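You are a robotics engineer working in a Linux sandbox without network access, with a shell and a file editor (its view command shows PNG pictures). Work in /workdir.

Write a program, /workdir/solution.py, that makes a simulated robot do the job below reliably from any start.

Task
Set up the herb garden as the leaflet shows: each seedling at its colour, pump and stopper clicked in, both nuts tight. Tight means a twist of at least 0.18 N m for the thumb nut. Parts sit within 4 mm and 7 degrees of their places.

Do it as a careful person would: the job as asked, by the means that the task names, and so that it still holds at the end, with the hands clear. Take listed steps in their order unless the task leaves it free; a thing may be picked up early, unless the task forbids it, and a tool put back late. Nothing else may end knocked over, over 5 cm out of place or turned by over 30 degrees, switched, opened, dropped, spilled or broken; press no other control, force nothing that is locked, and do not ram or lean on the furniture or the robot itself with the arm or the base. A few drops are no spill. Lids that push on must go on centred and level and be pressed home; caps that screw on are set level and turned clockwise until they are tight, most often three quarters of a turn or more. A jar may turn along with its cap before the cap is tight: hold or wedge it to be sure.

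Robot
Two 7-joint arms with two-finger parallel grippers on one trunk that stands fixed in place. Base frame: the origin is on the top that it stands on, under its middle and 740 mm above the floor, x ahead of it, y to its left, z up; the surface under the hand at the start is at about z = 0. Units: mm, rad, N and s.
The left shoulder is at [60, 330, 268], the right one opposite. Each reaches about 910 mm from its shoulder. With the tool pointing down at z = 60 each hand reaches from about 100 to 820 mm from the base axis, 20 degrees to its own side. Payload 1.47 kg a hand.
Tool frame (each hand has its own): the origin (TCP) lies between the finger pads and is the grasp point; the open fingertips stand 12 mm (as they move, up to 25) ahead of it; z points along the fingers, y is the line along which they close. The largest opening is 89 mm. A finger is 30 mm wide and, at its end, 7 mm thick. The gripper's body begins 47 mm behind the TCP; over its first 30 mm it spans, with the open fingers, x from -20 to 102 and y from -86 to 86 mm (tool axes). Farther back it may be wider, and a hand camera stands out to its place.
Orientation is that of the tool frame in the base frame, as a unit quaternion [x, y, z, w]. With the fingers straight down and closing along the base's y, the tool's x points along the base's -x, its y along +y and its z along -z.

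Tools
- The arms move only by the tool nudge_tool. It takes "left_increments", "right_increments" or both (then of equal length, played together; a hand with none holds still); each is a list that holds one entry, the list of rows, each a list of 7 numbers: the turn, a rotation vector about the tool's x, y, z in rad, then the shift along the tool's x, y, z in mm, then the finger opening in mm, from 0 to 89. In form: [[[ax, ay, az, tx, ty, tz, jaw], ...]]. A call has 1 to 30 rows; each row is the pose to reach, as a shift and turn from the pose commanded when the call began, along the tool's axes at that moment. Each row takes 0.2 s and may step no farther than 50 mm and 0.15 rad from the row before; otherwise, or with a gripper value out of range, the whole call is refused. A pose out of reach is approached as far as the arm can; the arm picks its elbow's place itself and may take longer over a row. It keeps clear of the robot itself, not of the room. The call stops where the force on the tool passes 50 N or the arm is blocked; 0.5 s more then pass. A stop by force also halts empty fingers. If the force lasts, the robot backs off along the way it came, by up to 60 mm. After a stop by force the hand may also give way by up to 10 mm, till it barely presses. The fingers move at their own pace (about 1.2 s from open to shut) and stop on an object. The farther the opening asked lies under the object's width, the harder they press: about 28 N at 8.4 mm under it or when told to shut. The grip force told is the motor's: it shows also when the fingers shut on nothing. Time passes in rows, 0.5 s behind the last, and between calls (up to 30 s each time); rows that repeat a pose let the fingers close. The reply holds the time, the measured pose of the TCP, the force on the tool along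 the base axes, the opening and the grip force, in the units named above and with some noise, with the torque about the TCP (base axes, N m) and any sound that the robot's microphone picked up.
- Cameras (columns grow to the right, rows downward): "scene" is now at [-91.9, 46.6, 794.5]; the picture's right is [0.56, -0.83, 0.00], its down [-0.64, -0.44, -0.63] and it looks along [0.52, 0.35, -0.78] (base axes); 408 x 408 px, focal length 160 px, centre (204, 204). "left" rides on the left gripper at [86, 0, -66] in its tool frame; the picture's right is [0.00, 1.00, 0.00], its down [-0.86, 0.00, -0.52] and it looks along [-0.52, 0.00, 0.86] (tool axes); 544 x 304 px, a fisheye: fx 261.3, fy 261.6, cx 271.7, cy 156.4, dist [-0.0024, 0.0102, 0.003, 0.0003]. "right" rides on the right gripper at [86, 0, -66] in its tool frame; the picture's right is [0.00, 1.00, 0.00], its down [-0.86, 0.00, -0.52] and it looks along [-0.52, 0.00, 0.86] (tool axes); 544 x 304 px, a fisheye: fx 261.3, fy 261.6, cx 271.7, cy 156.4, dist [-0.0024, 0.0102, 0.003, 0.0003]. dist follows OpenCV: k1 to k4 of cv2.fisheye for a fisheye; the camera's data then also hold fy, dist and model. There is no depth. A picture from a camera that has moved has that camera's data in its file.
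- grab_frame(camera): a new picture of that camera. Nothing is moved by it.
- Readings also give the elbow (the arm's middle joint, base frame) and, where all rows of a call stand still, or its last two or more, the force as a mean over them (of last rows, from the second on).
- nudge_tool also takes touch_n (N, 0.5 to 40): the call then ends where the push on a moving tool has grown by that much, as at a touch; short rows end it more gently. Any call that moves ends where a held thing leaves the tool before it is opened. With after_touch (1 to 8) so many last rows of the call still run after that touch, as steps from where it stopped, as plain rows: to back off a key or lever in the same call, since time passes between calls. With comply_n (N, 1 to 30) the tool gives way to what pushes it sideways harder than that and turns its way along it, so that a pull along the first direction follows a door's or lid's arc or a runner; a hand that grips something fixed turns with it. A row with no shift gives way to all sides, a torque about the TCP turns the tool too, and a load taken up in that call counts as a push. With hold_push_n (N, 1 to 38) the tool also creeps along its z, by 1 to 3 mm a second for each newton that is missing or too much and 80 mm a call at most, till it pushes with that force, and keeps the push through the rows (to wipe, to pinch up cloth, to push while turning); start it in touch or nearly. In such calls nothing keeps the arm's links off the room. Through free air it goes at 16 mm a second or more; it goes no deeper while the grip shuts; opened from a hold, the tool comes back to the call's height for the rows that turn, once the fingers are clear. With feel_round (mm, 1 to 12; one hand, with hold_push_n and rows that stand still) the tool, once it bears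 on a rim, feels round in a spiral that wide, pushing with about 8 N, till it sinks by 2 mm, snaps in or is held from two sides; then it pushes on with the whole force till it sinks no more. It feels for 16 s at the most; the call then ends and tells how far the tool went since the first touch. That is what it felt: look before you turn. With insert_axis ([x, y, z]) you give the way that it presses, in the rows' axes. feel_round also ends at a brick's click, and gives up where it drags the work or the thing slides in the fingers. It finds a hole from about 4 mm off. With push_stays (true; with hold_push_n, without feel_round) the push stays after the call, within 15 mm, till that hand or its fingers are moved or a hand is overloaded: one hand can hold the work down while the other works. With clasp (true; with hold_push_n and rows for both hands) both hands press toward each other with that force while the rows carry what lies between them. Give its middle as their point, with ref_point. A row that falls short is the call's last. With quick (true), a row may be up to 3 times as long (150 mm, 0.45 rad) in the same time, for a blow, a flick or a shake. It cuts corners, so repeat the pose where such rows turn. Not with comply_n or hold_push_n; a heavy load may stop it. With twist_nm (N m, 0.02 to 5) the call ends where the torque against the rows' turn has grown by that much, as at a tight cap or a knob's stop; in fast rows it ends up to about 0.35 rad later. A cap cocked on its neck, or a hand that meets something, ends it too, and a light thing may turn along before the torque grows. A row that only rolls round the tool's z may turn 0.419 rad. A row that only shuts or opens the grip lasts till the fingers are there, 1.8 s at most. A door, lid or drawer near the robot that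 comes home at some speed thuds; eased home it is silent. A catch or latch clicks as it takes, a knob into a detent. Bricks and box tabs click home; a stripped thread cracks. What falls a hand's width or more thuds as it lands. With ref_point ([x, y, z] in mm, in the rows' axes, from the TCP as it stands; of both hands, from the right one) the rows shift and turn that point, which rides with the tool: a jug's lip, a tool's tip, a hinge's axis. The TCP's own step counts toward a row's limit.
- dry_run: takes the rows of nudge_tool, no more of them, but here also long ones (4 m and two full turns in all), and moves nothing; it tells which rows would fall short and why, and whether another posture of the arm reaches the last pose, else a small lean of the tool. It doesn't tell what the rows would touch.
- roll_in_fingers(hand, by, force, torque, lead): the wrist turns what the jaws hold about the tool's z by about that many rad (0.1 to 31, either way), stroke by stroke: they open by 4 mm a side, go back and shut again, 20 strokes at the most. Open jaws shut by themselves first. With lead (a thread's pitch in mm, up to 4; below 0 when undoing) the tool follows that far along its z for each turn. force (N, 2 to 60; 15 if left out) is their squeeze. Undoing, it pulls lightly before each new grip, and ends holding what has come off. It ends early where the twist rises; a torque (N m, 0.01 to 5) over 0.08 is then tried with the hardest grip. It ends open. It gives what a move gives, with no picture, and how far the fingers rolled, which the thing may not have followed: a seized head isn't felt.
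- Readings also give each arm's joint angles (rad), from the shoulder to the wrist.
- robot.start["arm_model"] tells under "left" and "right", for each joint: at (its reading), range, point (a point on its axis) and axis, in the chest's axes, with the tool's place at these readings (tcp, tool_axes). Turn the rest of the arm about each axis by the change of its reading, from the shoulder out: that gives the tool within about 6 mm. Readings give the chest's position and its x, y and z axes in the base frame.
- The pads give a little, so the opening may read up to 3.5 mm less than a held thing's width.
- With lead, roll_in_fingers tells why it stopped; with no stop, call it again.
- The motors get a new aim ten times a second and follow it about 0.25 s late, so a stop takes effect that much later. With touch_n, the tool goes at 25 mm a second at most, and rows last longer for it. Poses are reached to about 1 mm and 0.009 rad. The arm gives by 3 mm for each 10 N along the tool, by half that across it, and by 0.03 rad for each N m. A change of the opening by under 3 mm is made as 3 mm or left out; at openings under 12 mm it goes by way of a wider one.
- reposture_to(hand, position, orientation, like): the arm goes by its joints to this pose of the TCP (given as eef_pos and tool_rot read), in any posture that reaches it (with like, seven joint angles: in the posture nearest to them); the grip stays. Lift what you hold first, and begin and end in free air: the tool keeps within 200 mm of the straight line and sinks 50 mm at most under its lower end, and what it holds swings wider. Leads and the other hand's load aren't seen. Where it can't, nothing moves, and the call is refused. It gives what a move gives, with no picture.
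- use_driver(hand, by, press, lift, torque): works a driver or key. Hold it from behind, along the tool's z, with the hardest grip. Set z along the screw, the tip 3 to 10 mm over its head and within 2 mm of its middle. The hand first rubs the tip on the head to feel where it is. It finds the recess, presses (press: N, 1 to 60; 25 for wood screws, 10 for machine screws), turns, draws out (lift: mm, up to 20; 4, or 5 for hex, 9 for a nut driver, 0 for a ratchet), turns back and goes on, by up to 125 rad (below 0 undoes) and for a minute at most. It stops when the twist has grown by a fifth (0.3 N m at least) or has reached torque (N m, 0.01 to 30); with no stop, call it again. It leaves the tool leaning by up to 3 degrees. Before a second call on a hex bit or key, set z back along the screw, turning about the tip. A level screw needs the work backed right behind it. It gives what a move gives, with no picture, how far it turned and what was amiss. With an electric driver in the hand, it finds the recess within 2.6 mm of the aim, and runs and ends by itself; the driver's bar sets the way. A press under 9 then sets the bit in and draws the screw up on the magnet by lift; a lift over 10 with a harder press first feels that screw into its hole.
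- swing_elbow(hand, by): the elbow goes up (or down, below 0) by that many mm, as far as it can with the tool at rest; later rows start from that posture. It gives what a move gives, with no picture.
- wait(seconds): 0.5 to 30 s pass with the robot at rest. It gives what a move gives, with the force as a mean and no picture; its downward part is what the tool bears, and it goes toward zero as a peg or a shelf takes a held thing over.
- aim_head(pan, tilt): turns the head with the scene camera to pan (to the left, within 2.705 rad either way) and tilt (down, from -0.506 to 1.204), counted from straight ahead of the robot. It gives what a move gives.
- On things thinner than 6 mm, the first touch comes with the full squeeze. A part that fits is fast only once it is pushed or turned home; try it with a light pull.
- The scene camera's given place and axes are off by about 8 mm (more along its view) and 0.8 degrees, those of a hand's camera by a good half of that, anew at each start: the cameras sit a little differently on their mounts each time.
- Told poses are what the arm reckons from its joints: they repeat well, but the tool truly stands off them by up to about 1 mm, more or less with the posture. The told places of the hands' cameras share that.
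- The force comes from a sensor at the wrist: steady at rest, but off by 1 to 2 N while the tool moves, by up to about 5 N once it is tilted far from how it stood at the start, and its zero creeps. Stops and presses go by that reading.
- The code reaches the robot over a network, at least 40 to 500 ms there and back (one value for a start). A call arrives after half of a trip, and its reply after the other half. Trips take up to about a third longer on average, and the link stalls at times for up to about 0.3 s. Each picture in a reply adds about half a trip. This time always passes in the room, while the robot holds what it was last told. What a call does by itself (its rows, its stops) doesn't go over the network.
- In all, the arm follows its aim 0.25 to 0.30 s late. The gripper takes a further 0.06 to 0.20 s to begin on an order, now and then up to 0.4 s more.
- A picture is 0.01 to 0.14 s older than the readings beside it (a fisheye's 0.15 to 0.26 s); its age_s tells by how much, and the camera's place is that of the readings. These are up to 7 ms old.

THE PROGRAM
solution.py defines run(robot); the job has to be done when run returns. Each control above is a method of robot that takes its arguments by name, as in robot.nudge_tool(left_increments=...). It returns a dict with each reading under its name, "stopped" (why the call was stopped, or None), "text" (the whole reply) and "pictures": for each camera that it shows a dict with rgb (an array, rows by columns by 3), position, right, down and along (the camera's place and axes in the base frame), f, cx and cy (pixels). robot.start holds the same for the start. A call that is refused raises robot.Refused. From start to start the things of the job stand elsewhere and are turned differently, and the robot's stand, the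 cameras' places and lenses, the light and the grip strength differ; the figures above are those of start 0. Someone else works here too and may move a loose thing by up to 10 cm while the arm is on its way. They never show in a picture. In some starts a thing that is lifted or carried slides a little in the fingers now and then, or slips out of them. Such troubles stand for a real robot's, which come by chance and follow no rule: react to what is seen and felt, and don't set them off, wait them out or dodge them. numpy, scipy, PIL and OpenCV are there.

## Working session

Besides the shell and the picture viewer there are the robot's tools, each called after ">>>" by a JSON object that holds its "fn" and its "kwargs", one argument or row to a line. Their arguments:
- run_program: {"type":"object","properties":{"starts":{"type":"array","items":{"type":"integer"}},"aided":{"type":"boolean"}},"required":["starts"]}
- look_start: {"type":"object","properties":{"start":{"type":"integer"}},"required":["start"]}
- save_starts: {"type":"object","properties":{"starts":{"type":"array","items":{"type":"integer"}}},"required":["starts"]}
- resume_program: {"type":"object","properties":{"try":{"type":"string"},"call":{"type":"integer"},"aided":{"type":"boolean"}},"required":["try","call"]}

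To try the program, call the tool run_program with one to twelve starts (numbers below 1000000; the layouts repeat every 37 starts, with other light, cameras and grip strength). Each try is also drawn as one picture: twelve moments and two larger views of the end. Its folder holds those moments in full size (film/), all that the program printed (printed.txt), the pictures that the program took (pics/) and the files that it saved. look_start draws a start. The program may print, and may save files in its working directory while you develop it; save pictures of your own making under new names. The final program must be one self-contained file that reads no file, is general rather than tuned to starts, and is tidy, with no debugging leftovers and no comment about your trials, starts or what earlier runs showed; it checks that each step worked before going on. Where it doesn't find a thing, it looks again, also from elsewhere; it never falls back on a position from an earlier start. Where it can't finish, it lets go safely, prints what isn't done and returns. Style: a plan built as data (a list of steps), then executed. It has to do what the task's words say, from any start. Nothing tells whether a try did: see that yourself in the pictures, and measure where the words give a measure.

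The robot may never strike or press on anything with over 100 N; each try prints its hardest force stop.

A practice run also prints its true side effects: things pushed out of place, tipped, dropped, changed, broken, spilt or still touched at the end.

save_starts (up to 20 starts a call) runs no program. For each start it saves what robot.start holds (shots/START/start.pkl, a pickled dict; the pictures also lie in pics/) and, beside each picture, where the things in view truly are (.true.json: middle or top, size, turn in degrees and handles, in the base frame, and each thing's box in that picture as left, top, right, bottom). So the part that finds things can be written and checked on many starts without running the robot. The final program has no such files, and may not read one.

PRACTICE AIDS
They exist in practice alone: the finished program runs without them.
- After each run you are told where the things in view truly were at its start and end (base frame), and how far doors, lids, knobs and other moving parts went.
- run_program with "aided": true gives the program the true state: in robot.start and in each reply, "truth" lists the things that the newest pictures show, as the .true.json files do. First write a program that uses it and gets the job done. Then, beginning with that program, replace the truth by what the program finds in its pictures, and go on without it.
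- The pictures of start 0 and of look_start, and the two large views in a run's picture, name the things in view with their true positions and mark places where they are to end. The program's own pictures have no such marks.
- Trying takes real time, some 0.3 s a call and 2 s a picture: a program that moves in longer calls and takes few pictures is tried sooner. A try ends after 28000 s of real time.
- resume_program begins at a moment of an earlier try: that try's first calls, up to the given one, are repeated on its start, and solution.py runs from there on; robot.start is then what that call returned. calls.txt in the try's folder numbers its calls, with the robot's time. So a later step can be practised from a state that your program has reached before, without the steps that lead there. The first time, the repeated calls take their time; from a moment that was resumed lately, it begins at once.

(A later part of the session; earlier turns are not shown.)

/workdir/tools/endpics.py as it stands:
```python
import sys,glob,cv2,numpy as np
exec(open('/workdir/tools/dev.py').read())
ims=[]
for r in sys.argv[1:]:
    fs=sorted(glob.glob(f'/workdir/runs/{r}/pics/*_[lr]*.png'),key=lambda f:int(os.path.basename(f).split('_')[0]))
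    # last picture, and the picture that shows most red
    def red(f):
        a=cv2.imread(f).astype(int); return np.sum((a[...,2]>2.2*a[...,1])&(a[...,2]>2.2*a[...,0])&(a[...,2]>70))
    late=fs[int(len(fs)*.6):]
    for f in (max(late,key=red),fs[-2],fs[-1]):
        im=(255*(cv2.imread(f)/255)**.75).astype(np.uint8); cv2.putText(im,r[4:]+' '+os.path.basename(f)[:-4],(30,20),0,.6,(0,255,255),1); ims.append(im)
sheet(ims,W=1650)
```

>>> {"fn": "run_program", "kwargs": {
  "starts": [1033,1070,1034,1035,1036,1037]
}}

```text
start 1033: the program ran to its end; ended at 1792 s after 684 calls; force stops 0; side effects: none; picture: runs/042_start1033/film.png
truly, at the start (base frame, mm): herb garden tank middle [392.0, 347.0, 35.0], turned -52.0 degrees; planting deck middle [620.0, 368.0, 26.0], turned -53.0 degrees; net basket middle [334.0, -232.0, 26.0], turned -35.0 degrees; basil seedling middle [161.0, -264.0, 43.0], turned 142.0 degrees; net basket middle [289.0, 233.0, 26.0], turned 102.0 degrees; thyme seedling middle [-15.0, 141.0, 43.0], turned 94.0 degrees; net basket middle [261.0, 69.0, 26.0], turned 158.0 degrees; mint seedling middle [216.0, -195.0, 47.0], turned -129.0 degrees; net basket middle [-58.0, -113.0, 26.0], turned -109.0 degrees; sage seedling middle [61.0, -221.0, 43.0], turned -28.0 degrees; lamp post middle [649.0, 554.0, 115.0], turned -125.0 degrees; lamp post middle [702.0, 518.0, 115.0], turned -125.0 degrees; grow lamp middle [419.0, 26.0, 22.0], turned -128.0 degrees; water pump middle [146.0, 86.0, 17.0], turned 51.0 degrees; thumb nut middle [249.0, -32.0, 10.0], turned -61.0 degrees; thumb nut middle [260.0, -118.0, 10.0], turned -33.0 degrees
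truly, at the end (base frame, mm): herb garden tank middle [390.0, 346.0, 35.0], turned -52.0 degrees; planting deck middle [391.0, 347.0, 72.0], turned -52.0 degrees; net basket middle [404.0, 335.0, 52.0], turned 139.0 degrees; basil seedling middle [332.0, 427.0, 72.0], turned 29.0 degrees; net basket middle [367.0, 381.0, 52.0], turned 155.0 degrees; thyme seedling middle [366.0, 381.0, 72.0], turned -19.0 degrees; net basket middle [332.0, 426.0, 52.0], turned -120.0 degrees; mint seedling middle [404.0, 334.0, 72.0], turned 43.0 degrees; net basket middle [439.0, 289.0, 52.0], turned -58.0 degrees; sage seedling middle [439.0, 290.0, 72.0], turned -171.0 degrees; lamp post middle [289.0, 476.0, 115.0], turned -143.0 degrees; lamp post middle [491.0, 217.0, 115.0], turned -54.0 degrees; grow lamp middle [391.0, 347.0, 204.0], turned 128.0 degrees; thumb nut middle [289.0, 476.0, 219.0], turned 81.0 degrees; thumb nut middle [491.0, 217.0, 219.0], turned 73.0 degrees; filler stopper middle [466.0, 251.0, 70.0], turned 127.0 degrees

start 1070: the program ran to its end; ended at 1405 s after 620 calls; force stops 0; side effects: none; picture: runs/042_start1070/film.png
truly, at the start (base frame, mm): herb garden tank middle [392.0, 347.0, 35.0], turned -52.0 degrees; planting deck middle [620.0, 368.0, 26.0], turned -53.0 degrees; net basket middle [334.0, -232.0, 26.0], turned -35.0 degrees; basil seedling middle [161.0, -264.0, 43.0], turned 142.0 degrees; net basket middle [289.0, 233.0, 26.0], turned 102.0 degrees; thyme seedling middle [-15.0, 141.0, 43.0], turned 94.0 degrees; net basket middle [261.0, 69.0, 26.0], turned 158.0 degrees; mint seedling middle [216.0, -195.0, 47.0], turned -129.0 degrees; net basket middle [-58.0, -113.0, 26.0], turned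 -109.0 degrees; sage seedling middle [61.0, -221.0, 43.0], turned -28.0 degrees; lamp post middle [649.0, 554.0, 115.0], turned -125.0 degrees; lamp post middle [702.0, 518.0, 115.0], turned -125.0 degrees; grow lamp middle [419.0, 26.0, 22.0], turned -128.0 degrees; water pump middle [146.0, 86.0, 17.0], turned 51.0 degrees; thumb nut middle [249.0, -32.0, 10.0], turned -61.0 degrees; thumb nut middle [260.0, -118.0, 10.0], turned -33.0 degrees
truly, at the end (base frame, mm): herb garden tank middle [389.0, 346.0, 35.0], turned -52.0 degrees; planting deck middle [390.0, 348.0, 72.0], turned -52.0 degrees; net basket middle [403.0, 336.0, 52.0], turned 128.0 degrees; basil seedling middle [331.0, 427.0, 72.0], turned 31.0 degrees; net basket middle [366.0, 381.0, 52.0], turned 140.0 degrees; thyme seedling middle [365.0, 381.0, 72.0], turned -17.0 degrees; net basket middle [331.0, 427.0, 52.0], turned -134.0 degrees; mint seedling middle [403.0, 337.0, 72.0], turned 45.0 degrees; net basket middle [438.0, 290.0, 52.0], turned -54.0 degrees; sage seedling middle [438.0, 291.0, 72.0], turned -169.0 degrees; lamp post middle [288.0, 475.0, 115.0], turned -144.0 degrees; lamp post middle [492.0, 218.0, 115.0], turned 127.0 degrees; grow lamp middle [389.0, 347.0, 204.0], turned 128.0 degrees; thumb nut middle [492.0, 218.0, 219.0], turned 55.0 degrees; thumb nut middle [288.0, 475.0, 219.0], turned 37.0 degrees; filler stopper middle [465.0, 252.0, 70.0], turned 128.0 degrees

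start 1034: the program ran to its end; ended at 1654 s after 713 calls; force stops 0; side effects: none; picture: runs/042_start1034/film.png
truly, at the start (base frame, mm): herb garden tank middle [193.0, 579.0, 35.0], turned 27.0 degrees; planting deck middle [174.0, 829.0, 24.0], turned -173.0 degrees; net basket middle [133.0, 229.0, 26.0], turned -9.0 degrees; basil seedling middle [306.0, 9.0, 43.0], turned 74.0 degrees; net basket middle [210.0, 378.0, 26.0], turned -124.0 degrees; thyme seedling middle [113.0, 154.0, 43.0], turned 87.0 degrees; net basket middle [593.0, 315.0, 26.0], turned 127.0 degrees; mint seedling middle [406.0, 145.0, 47.0], turned -90.0 degrees; net basket middle [496.0, 135.0, 26.0], turned -61.0 degrees; sage seedling middle [341.0, 65.0, 43.0], turned -84.0 degrees; lamp post middle [385.0, 1018.0, 115.0], turned -127.0 degrees; grow lamp middle [463.0, 580.0, 22.0], turned -90.0 degrees; water pump middle [238.0, 288.0, 17.0], turned 65.0 degrees; thumb nut middle [402.0, 370.0, 10.0], turned -100.0 degrees; thumb nut middle [461.0, 217.0, 10.0], turned 109.0 degrees; filler stopper middle [395.0, 317.0, 13.0], turned -158.0 degrees
truly, at the end (base frame, mm): herb garden tank middle [193.0, 575.0, 35.0], turned 27.0 degrees; planting deck middle [194.0, 576.0, 72.0], turned 27.0 degrees; net basket middle [261.0, 613.0, 52.0], turned 47.0 degrees; basil seedling middle [106.0, 531.0, 72.0], turned -155.0 degrees; net basket middle [209.0, 585.0, 52.0], turned -53.0 degrees; thyme seedling middle [158.0, 558.0, 72.0], turned -127.0 degrees; net basket middle [158.0, 559.0, 52.0], turned -104.0 degrees; mint seedling middle [210.0, 585.0, 72.0], turned 26.0 degrees; net basket middle [106.0, 532.0, 52.0], turned 12.0 degrees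; sage seedling middle [260.0, 614.0, 72.0], turned -28.0 degrees; lamp post middle [339.0, 651.0, 115.0], turned 116.0 degrees; lamp post middle [47.0, 500.0, 115.0], turned 26.0 degrees; grow lamp middle [193.0, 576.0, 204.0], turned -153.0 degrees; thumb nut middle [47.0, 500.0, 219.0], turned 72.0 degrees; thumb nut middle [339.0, 651.0, 219.0], turned -115.0 degrees; filler stopper middle [302.0, 632.0, 70.0], turned -153.0 degrees
Trying again: the deck is not where it was

start 1035: the program ran to its end; ended at 2197 s after 854 calls; force stops 0; side effects: none; picture: runs/042_start1035/film.png
truly, at the start (base frame, mm): herb garden tank middle [297.0, 285.0, 35.0], turned -82.0 degrees; planting deck middle [393.0, 587.0, 26.0], turned -4.0 degrees; net basket middle [179.0, 27.0, 26.0], turned -40.0 degrees; basil seedling middle [354.0, -137.0, 47.0], turned -86.0 degrees; net basket middle [518.0, -99.0, 26.0], turned 133.0 degrees; thyme seedling middle [46.0, -118.0, 43.0], turned -143.0 degrees; net basket middle [469.0, 55.0, 26.0], turned -27.0 degrees; mint seedling middle [408.0, -133.0, 47.0], turned -86.0 degrees; net basket middle [476.0, -253.0, 26.0], turned -82.0 degrees; sage seedling middle [174.0, -236.0, 43.0], turned 118.0 degrees; lamp post middle [326.0, 692.0, 115.0], turned -92.0 degrees; lamp post middle [390.0, 690.0, 115.0], turned -92.0 degrees; grow lamp middle [460.0, 288.0, 22.0], turned -93.0 degrees; water pump middle [52.0, 140.0, 17.0], turned 76.0 degrees; thumb nut middle [254.0, 56.0, 10.0], turned -163.0 degrees; thumb nut middle [367.0, -23.0, 10.0], turned 92.0 degrees
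truly, at the end (base frame, mm): herb garden tank middle [290.0, 287.0, 35.0], turned -82.0 degrees; planting deck middle [290.0, 287.0, 72.0], turned -82.0 degrees; net basket middle [278.0, 385.0, 52.0], turned 40.0 degrees; basil seedling middle [278.0, 385.0, 72.0], turned -50.0 degrees; net basket middle [294.0, 269.0, 52.0], turned -54.0 degrees; thyme seedling middle [287.0, 327.0, 72.0], turned -106.0 degrees; net basket middle [287.0, 327.0, 52.0], turned -96.0 degrees; mint seedling middle [294.0, 269.0, 72.0], turned 40.0 degrees; net basket middle [303.0, 211.0, 52.0], turned 92.0 degrees; sage seedling middle [303.0, 211.0, 72.0], turned 65.0 degrees; lamp post middle [313.0, 125.0, 115.0], turned 96.0 degrees; lamp post middle [267.0, 450.0, 115.0], turned -174.0 degrees; grow lamp middle [289.0, 287.0, 204.0], turned -82.0 degrees; thumb nut middle [267.0, 450.0, 219.0], turned 16.0 degrees; thumb nut middle [313.0, 125.0, 219.0], turned 177.0 degrees; filler stopper middle [308.0, 166.0, 70.0], turned -82.0 degrees
Trying again: the deck does not go in

start 1036: the program ran to its end; ended at 1826 s after 747 calls; force stops 0; side effects: none; picture: runs/042_start1036/film.png
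truly, at the start (base frame, mm): herb garden tank middle [161.0, 575.0, 35.0], turned 91.0 degrees; planting deck middle [344.0, 875.0, 26.0], turned 2.0 degrees; net basket middle [349.0, 465.0, 26.0], turned -6.0 degrees; basil seedling middle [352.0, 145.0, 47.0], turned -90.0 degrees; net basket middle [124.0, 225.0, 26.0], turned -143.0 degrees; thyme seedling middle [213.0, 67.0, 43.0], turned -91.0 degrees; net basket middle [631.0, 183.0, 26.0], turned 172.0 degrees; mint seedling middle [489.0, 77.0, 43.0], turned -167.0 degrees; net basket middle [377.0, 267.0, 26.0], turned -20.0 degrees; sage seedling middle [406.0, 14.0, 43.0], turned 127.0 degrees; lamp post middle [206.0, 983.0, 115.0], turned -55.0 degrees; lamp post middle [258.0, 1020.0, 115.0], turned -55.0 degrees; grow lamp middle [424.0, 597.0, 22.0], turned -92.0 degrees; water pump middle [248.0, 273.0, 17.0], turned -116.0 degrees; thumb nut middle [404.0, 367.0, 10.0], turned 96.0 degrees; thumb nut middle [459.0, 290.0, 10.0], turned -168.0 degrees
truly, at the end (base frame, mm): herb garden tank middle [165.0, 579.0, 35.0], turned 91.0 degrees; planting deck middle [164.0, 579.0, 72.0], turned 90.0 degrees; net basket middle [163.0, 539.0, 52.0], turned -6.0 degrees; basil seedling middle [162.0, 481.0, 72.0], turned -2.0 degrees; net basket middle [162.0, 598.0, 52.0], turned -55.0 degrees; thyme seedling middle [163.0, 539.0, 72.0], turned 57.0 degrees; net basket middle [162.0, 655.0, 52.0], turned -10.0 degrees; mint seedling middle [162.0, 597.0, 72.0], turned -66.0 degrees; net basket middle [163.0, 482.0, 52.0], turned 85.0 degrees; sage seedling middle [161.0, 656.0, 72.0], turned 82.0 degrees; lamp post middle [162.0, 743.0, 115.0], turned 179.0 degrees; lamp post middle [165.0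, 415.0, 115.0], turned 91.0 degrees; grow lamp middle [163.0, 578.0, 204.0], turned -90.0 degrees; thumb nut middle [165.0, 416.0, 220.0], turned 166.0 degrees; filler stopper middle [163.0, 701.0, 70.0], turned -89.0 degrees
Trying again: the nut is not where it was

start 1037: the program ran to its end; ended at 2105 s after 853 calls; force stops 0; side effects: none; picture: runs/042_start1037/film.png
truly, at the start (base frame, mm): herb garden tank middle [135.0, 178.0, 35.0], turned 0.0 degrees; planting deck middle [417.0, 460.0, 26.0], turned 8.0 degrees; net basket middle [226.0, -413.0, 26.0], turned 170.0 degrees; basil seedling middle [302.0, -305.0, 47.0], turned -90.0 degrees; net basket middle [407.0, -410.0, 26.0], turned -52.0 degrees; thyme seedling middle [109.0, -223.0, 43.0], turned -21.0 degrees; net basket middle [256.0, -13.0, 26.0], turned 162.0 degrees; mint seedling middle [445.0, -287.0, 43.0], turned 8.0 degrees; net basket middle [400.0, -206.0, 26.0], turned -150.0 degrees; sage seedling middle [181.0, -236.0, 43.0], turned 160.0 degrees; lamp post middle [151.0, 529.0, 115.0], turned -121.0 degrees; grow lamp middle [397.0, 90.0, 22.0], turned -93.0 degrees; water pump middle [112.0, -158.0, 17.0], turned 37.0 degrees; thumb nut middle [331.0, -150.0, 10.0], turned -102.0 degrees; thumb nut middle [400.0, -128.0, 10.0], turned -159.0 degrees; filler stopper middle [174.0, -61.0, 13.0], turned -96.0 degrees
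truly, at the end (base frame, mm): herb garden tank middle [132.0, 176.0, 35.0], turned 0.0 degrees; planting deck middle [131.0, 177.0, 72.0], turned 0.0 degrees; net basket middle [206.0, 180.0, 52.0], turned 155.0 degrees; basil seedling middle [32.0, 179.0, 72.0], turned 180.0 degrees; net basket middle [149.0, 180.0, 52.0], turned -81.0 degrees; thyme seedling middle [92.0, 181.0, 72.0], turned -142.0 degrees; net basket middle [33.0, 179.0, 52.0], turned 146.0 degrees; mint seedling middle [149.0, 180.0, 72.0], turned 7.0 degrees; net basket middle [91.0, 180.0, 52.0], turned 164.0 degrees; sage seedling middle [207.0, 180.0, 72.0], turned 115.0 degrees; lamp post middle [-32.0, 176.0, 115.0], turned -91.0 degrees; lamp post middle [295.0, 177.0, 115.0], turned 89.0 degrees; grow lamp middle [131.0, 177.0, 204.0], turned -180.0 degrees; thumb nut middle [-32.0, 176.0, 219.0], turned 95.0 degrees; thumb nut middle [295.0, 177.0, 219.0], turned -17.0 degrees; filler stopper middle [253.0, 178.0, 70.0], turned 179.0 degrees
```

```bash
cd /workdir; python3 tools/endpics.py 042_start1033 042_start1070 042_start1034 042_start1035 042_start1036 042_start1037; for r in 1033 1070 1034 1035 1036 1037; do echo $r; cat runs/042_start$r/printed.txt | cut -c1-200; grep -c "rose to the torque" runs/042_start$r/calls.txt; done; grep roll_in runs/042_start1036/calls.txt | cut -c1-220
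```

```text
1033
0
1070
0
1034
Trying again: the deck is not where it was
0
1035
Trying again: the deck does not go in
0
1036
Trying again: the nut is not where it was
0
1037
0
667 1282.8 s roll_in_fingers
668 1335.9 s roll_in_fingers
669 1382.3 s roll_in_fingers
733 1543.4 s roll_in_fingers
734 1605.5 s roll_in_fingers
735 1668.5 s roll_in_fingers
736 1732.3 s roll_in_fingers
737 1795.1 s roll_in_fingers
738 1813.8 s roll_in_fingers
```

View /workdir/pics/m.png

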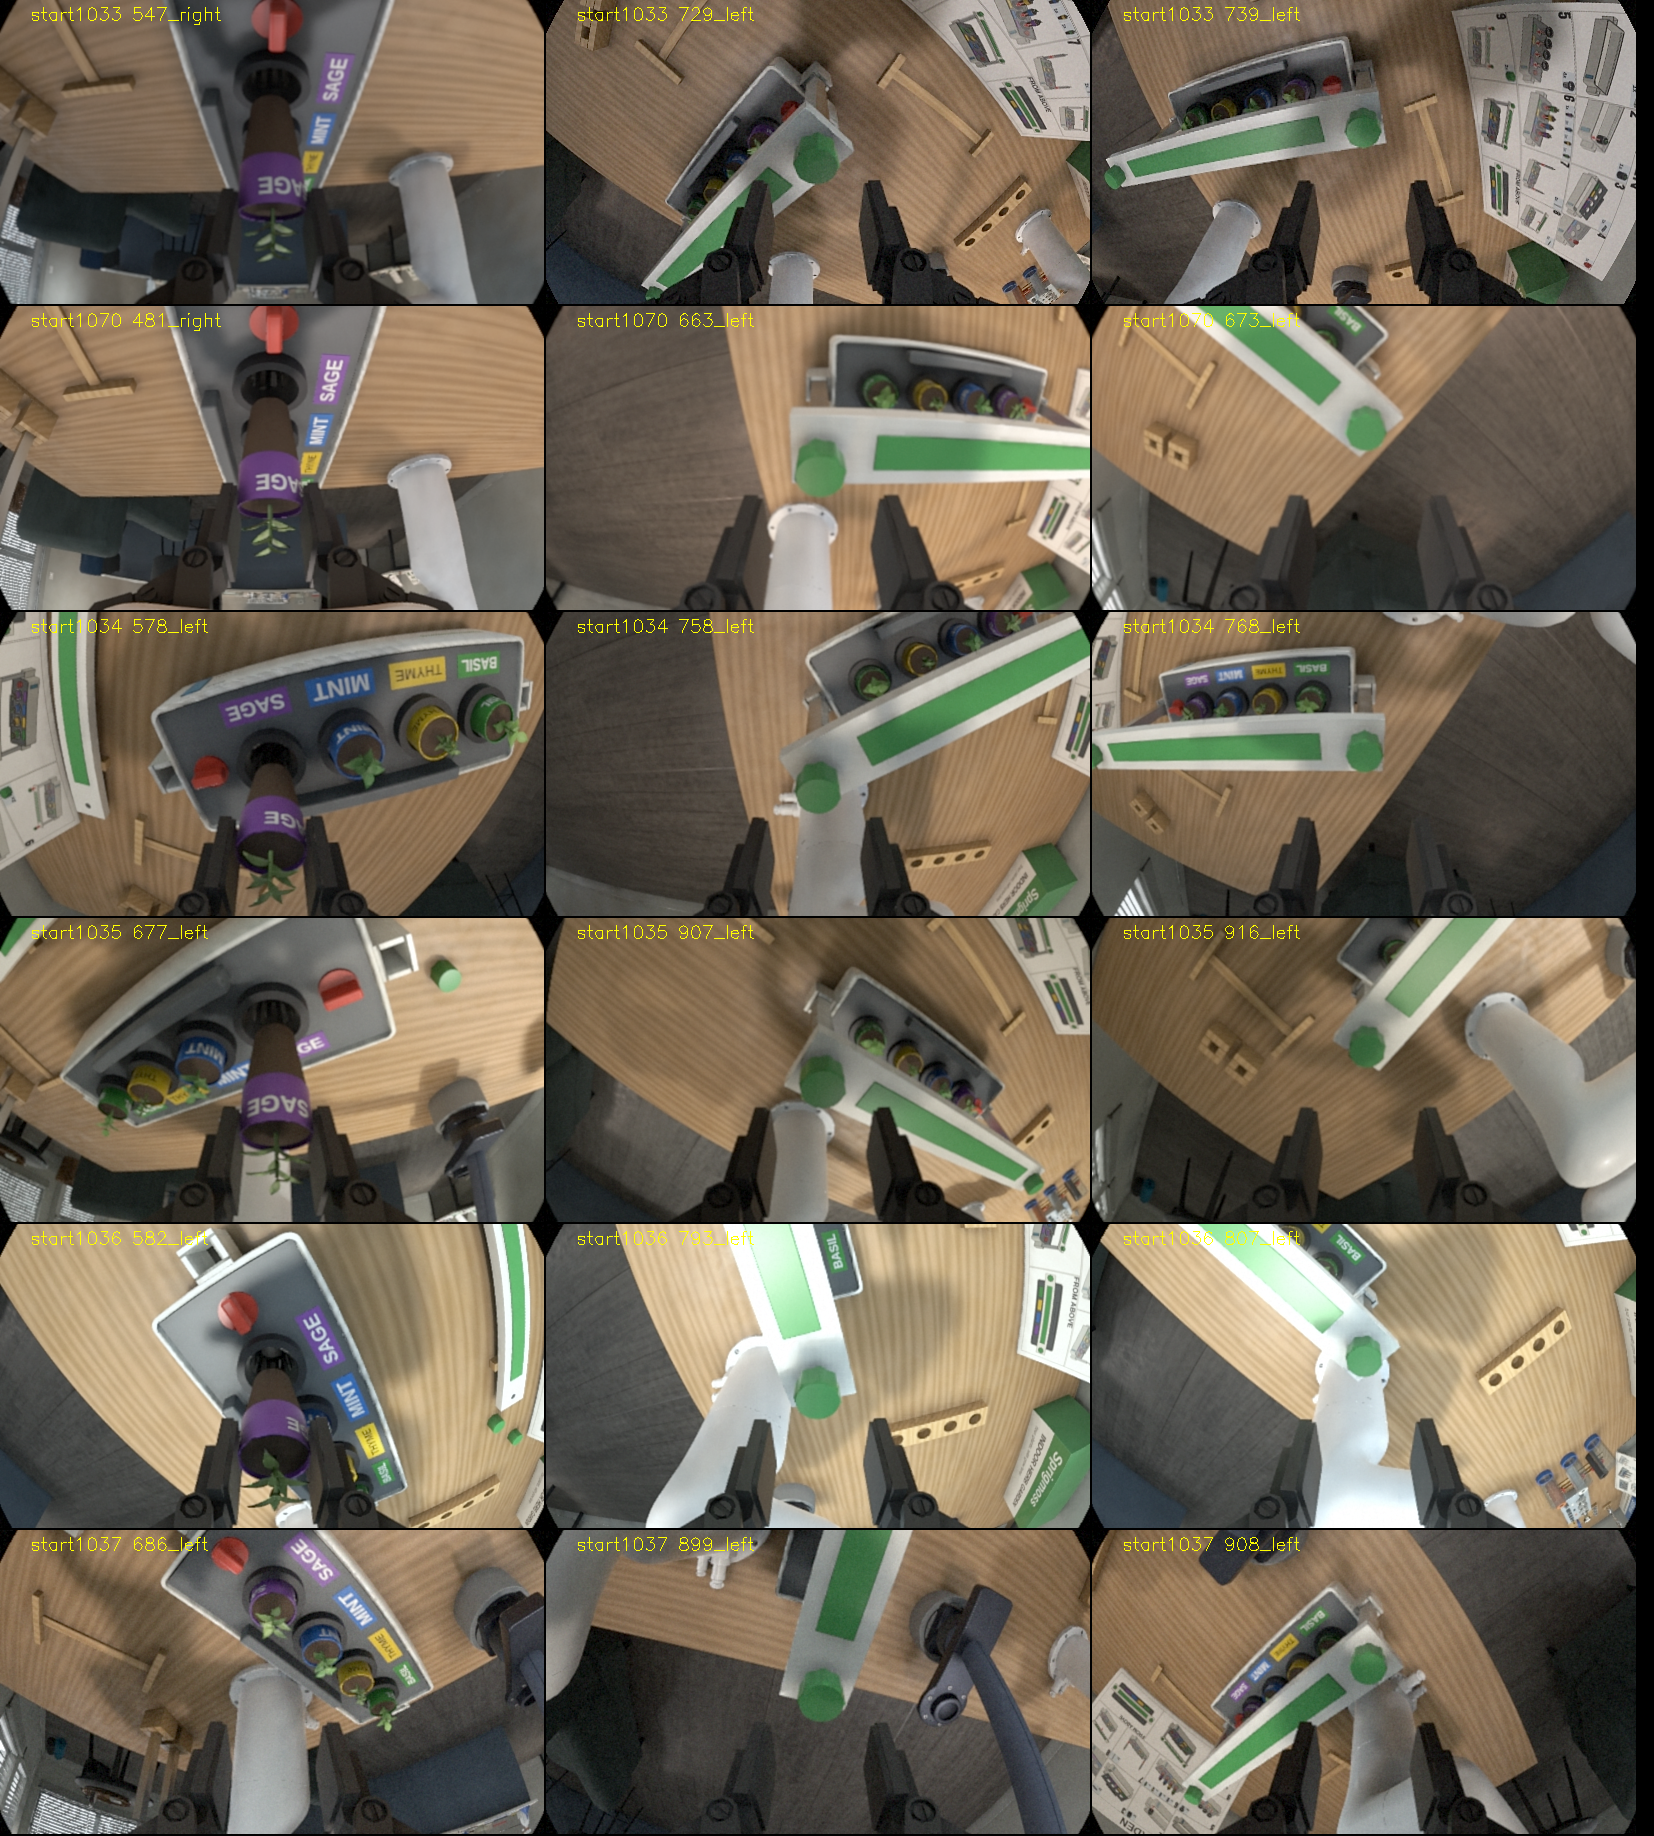

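```bash
cd /workdir; sed -n '660,750p' runs/042_start1036/calls.txt | cut -c1-120 | tr '\n' ';'; ls runs/042_start1036/pics | grep png | tail -32 | tr '\n' ' '; cat tools/picrange.py
```

```text
660 1218.5 s nudge_tool;661 1219.9 s nudge_tool;662 1220.0 s grab_frame;663 1224.4 s nudge_tool;664 1224.4 s grab_frame;665 1225.8 s nudge_tool;666 1228.6 s nudge_tool;667 1282.8 s roll_in_fingers;668 1335.9 s roll_in_fingers;669 1382.3 s roll_in_fingers;670 1384.7 s nudge_tool;671 1386.9 s nudge_tool;672 1386.9 s grab_frame;673 1388.9 s reposture_to;674 1390.1 s nudge_tool;675 1390.2 s grab_frame;676 1393.3 s reposture_to;677 1394.5 s nudge_tool;678 1394.5 s grab_frame;679 1396.3 s nudge_tool;680 1398.7 s reposture_to;681 1400.9 s reposture_to;682 1402.9 s nudge_tool;683 1403.0 s grab_frame;684 1407.0 s nudge_tool;685 1407.0 s grab_frame;686 1408.8 s nudge_tool;687 1410.4 s reposture_to;688 1411.6 s nudge_tool;689 1411.6 s grab_frame;690 1414.7 s reposture_to;691 1416.0 s reposture_to;692 1418.0 s nudge_tool;693 1418.0 s grab_frame;694 1419.9 s reposture_to;695 1421.5 s reposture_to;696 1422.6 s nudge_tool;697 1422.7 s grab_frame;698 1426.0 s reposture_to;699 1427.1 s nudge_tool;700 1427.2 s grab_frame;701 1429.8 s reposture_to;702 1431.0 s nudge_tool;703 1431.0 s grab_frame;704 1433.9 s nudge_tool;705 1435.6 s reposture_to;706 1436.8 s nudge_tool;707 1436.9 s grab_frame;708 1441.1 s nudge_tool;709 1441.1 s grab_frame;710 1442.5 s nudge_tool;711 1445.5 s nudge_tool;712 1446.9 s nudge_tool;713 1449.3 s nudge_tool;714 1450.6 s nudge_tool;715 1451.9 s reposture_to;716 1453.3 s reposture_to;717 1454.5 s nudge_tool;718 1454.5 s grab_frame;719 1456.9 s nudge_tool;720 1456.9 s grab_frame;721 1458.5 s nudge_tool;722 1460.8 s nudge_tool;723 1464.0 s nudge_tool;724 1465.0 s nudge_tool;725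 1467.4 s nudge_tool;726 1468.5 s nudge_tool;727 1469.9 s nudge_tool;728 1470.0 s grab_frame;729 1474.2 s nudge_tool;730 1474.2 s grab_frame;731 1475.7 s nudge_tool;732 1478.5 s nudge_tool;733 1543.4 s roll_in_fingers;734 1605.5 s roll_in_fingers;735 1668.5 s roll_in_fingers;736 1732.3 s roll_in_fingers;737 1795.1 s roll_in_fingers;738 1813.8 s roll_in_fingers;739 1816.2 s nudge_tool;740 1818.3 s nudge_tool;741 1818.4 s grab_frame;742 1820.4 s reposture_to;743 1822.8 s reposture_to;744 1824.3 s reposture_to;745 1826.2 s nudge_tool;641_left.png 659_left.png 662_left.png 665_left.png 670_left.png 672_left.png 680_left.png 682_left.png 693_left.png 698_left.png 700_left.png 710_left.png 712_left.png 722_left.png 724_left.png 734_left.png 737_left.png 740_left.png 745_left.png 747_left.png 751_left.png 755_left.png 759_left.png 762_left.png 765_left.png 769_left.png 771_left.png 780_left.png 783_left.png 791_left.png 793_left.png 807_left.png import sys
exec(open('/workdir/tools/dev.py').read())
r,a,b=sys.argv[1],int(sys.argv[2]),int(sys.argv[3]); step=int(sys.argv[4]) if len(sys.argv)>4 else 1
fs=sorted(glob.glob(f'/workdir/runs/{r}/pics/*_[lr]*.png'),key=lambda f:int(os.path.basename(f).split('_')[0]))
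ims=[]
for f in [f for f in fs if a<=int(os.path.basename(f).split('_')[0])<=b][::step]:
    j=json.load(open(f[:-4]+'.json')); tool=View(loadpic(f)).told@inverse(CAMERA)
    im=(255*(cv2.imread(f)/255)**.75).astype(np.uint8); cv2.putText(im,os.path.basename(f)[:-4]+' '+str(origin(tool).round().astype(int)),(30,20),0,.6,(0,255,255),1); ims.append(im)
sheet(ims[:18],W=1650); print(len(ims))
```

View /workdir/runs/042_start1036/film.png

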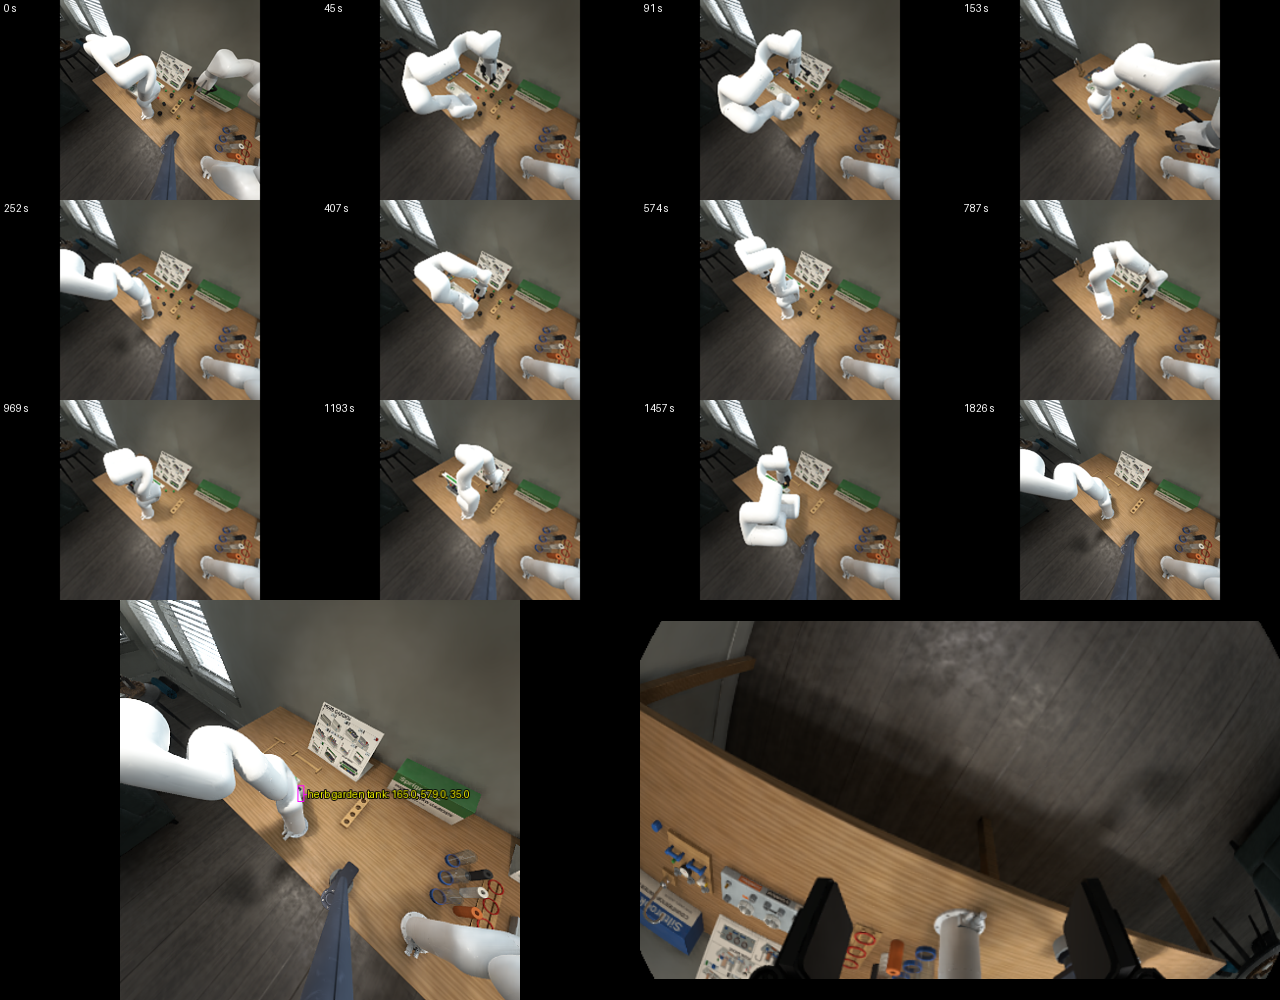

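```bash
cd /workdir; python3 tools/picrange.py 042_start1036 700 810; for d in runs/03[5-9]_* runs/04*; do echo -n "$(basename $d):$(grep -c roll_in $d/calls.txt) "; done; echo; cat runs/03[0-4]*/notes.txt runs/02[4-9]*/notes.txt | grep rolled | sed -E 's/.*(w[0-9.]+ g[0-9.]+).*(\{.*)/\2/' | sed -E "s/'stopped': 'the twist at the wrist rose to the torque asked for'/TIGHT/" | sed -E "s/([0-9]+)\.[0-9]+/\1/" | sort | uniq -c | sort -rn | head -30
```

```text
22
035_start1001:6 035_start1002:6 035_start1003:6 035_start1004:6 035_start1005:6 035_start1006:6 036_start1007:6 036_start1008:6 036_start1009:6 036_start1010:6 036_start1011:6 036_start1012:6 037_start1013:6 037_start1014:6 037_start1015:6 037_start1016:6 037_start1017:6 037_start1018:6 038_start1019:6 038_start1020:6 038_start1021:6 038_start1022:6 038_start1023:6 038_start1024:6 039_start1025:6 039_start1026:6 039_start1027:6 039_start1028:6 039_start1029:6 039_start1059:6 040_start1030:6 040_start1031:6 040_start1032:9 040_start1033:0 040_start1056:6 040_start1065:6 041_start1032:6 041_start1033:3 042_start1033:6 042_start1034:6 042_start1035:6 042_start1036:9 042_start1037:6 042_start1070:6 
    120 {'fingers rolled': 14, 'strokes': 6}
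     64 {TIGHT, 'fingers rolled': 7, 'strokes': 5}
     31 {'fingers rolled': 14, 'strokes': 7}
      8 {'fingers rolled': 7, 'strokes': 7}
      5 {TIGHT, 'fingers rolled': 8, 'strokes': 5}
      3 {TIGHT, 'fingers rolled': 7, 'strokes': 6}
      2 {TIGHT, 'fingers rolled': 8, 'strokes': 6}
      2 {'fingers rolled': 11, 'strokes': 7}
      1 {TIGHT, 'hardest press of base, trunk or arm so far': '39 N', 'fingers rolled': 11, 'strokes': 6}
      1 {TIGHT, 'hardest press of base, trunk or arm so far': '37 N', 'fingers rolled': 3, 'strokes': 4}
      1 {TIGHT, 'fingers rolled': 6, 'strokes': 5}
      1 {TIGHT, 'fingers rolled': 3, 'strokes': 5}
      1 {TIGHT, 'fingers rolled': 2, 'strokes': 4}
      1 {TIGHT, 'fingers rolled': 0, 'strokes': 2}
      1 {'stopped': 'the arm was blocked; the commanded pose is now the measured one', 'hardest press of base, trunk or arm so far': '39 N'}
      1 {'stopped': 'the arm was blocked; the commanded pose is now the measured one', 'hardest press of base, trunk or arm so far': '37 N'}
      1 {'stopped': 'the arm was blocked (upper arm on something outside); the commanded pose is now the measured one', 'hardest press of base, trunk or arm so far': '39 N', 'fingers rolled': 6, 'strokes': 3}
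      1 {'stopped': 'the arm was blocked (upper arm on something outside); the commanded pose is now the measured one', 'hardest press of base, trunk or arm so far': '39 N', 'fingers rolled': 5, 'strokes': 3}
      1 {'stopped': 'the arm was blocked (upper arm on something outside); the commanded pose is now the measured one', 'hardest press of base, trunk or arm so far': '39 N', 'fingers rolled': 2, 'strokes': 2}
      1 {'stopped': 'the arm was blocked (upper arm on something outside); the commanded pose is now the measured one', 'hardest press of base, trunk or arm so far': '37 N', 'fingers rolled': 2, 'strokes': 3}
      1 {'stopped': 'the arm was blocked (upper arm on something outside); the commanded pose is now the measured one', 'hardest press of base, trunk or arm so far': '31 N', 'fingers rolled': 10, 'strokes': 4}
      1 {'stopped': "the arm was blocked (arm near the robot's body); the commanded pose is now the measured one", 'fingers rolled': 8, 'strokes': 5}
      1 {'stopped': "the arm was blocked (arm near the robot's body); the commanded pose is now the measured one", 'fingers rolled': 4, 'strokes': 2}
      1 {'stopped': "the arm was blocked (arm near the robot's body); the commanded pose is now the measured one", 'fingers rolled': 3, 'strokes': 2}
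      1 {'fingers rolled': 8, 'strokes': 8}
      1 {'fingers rolled': 7, 'strokes': 8}
      1 {'fingers rolled': 5, 'strokes': 7}
```

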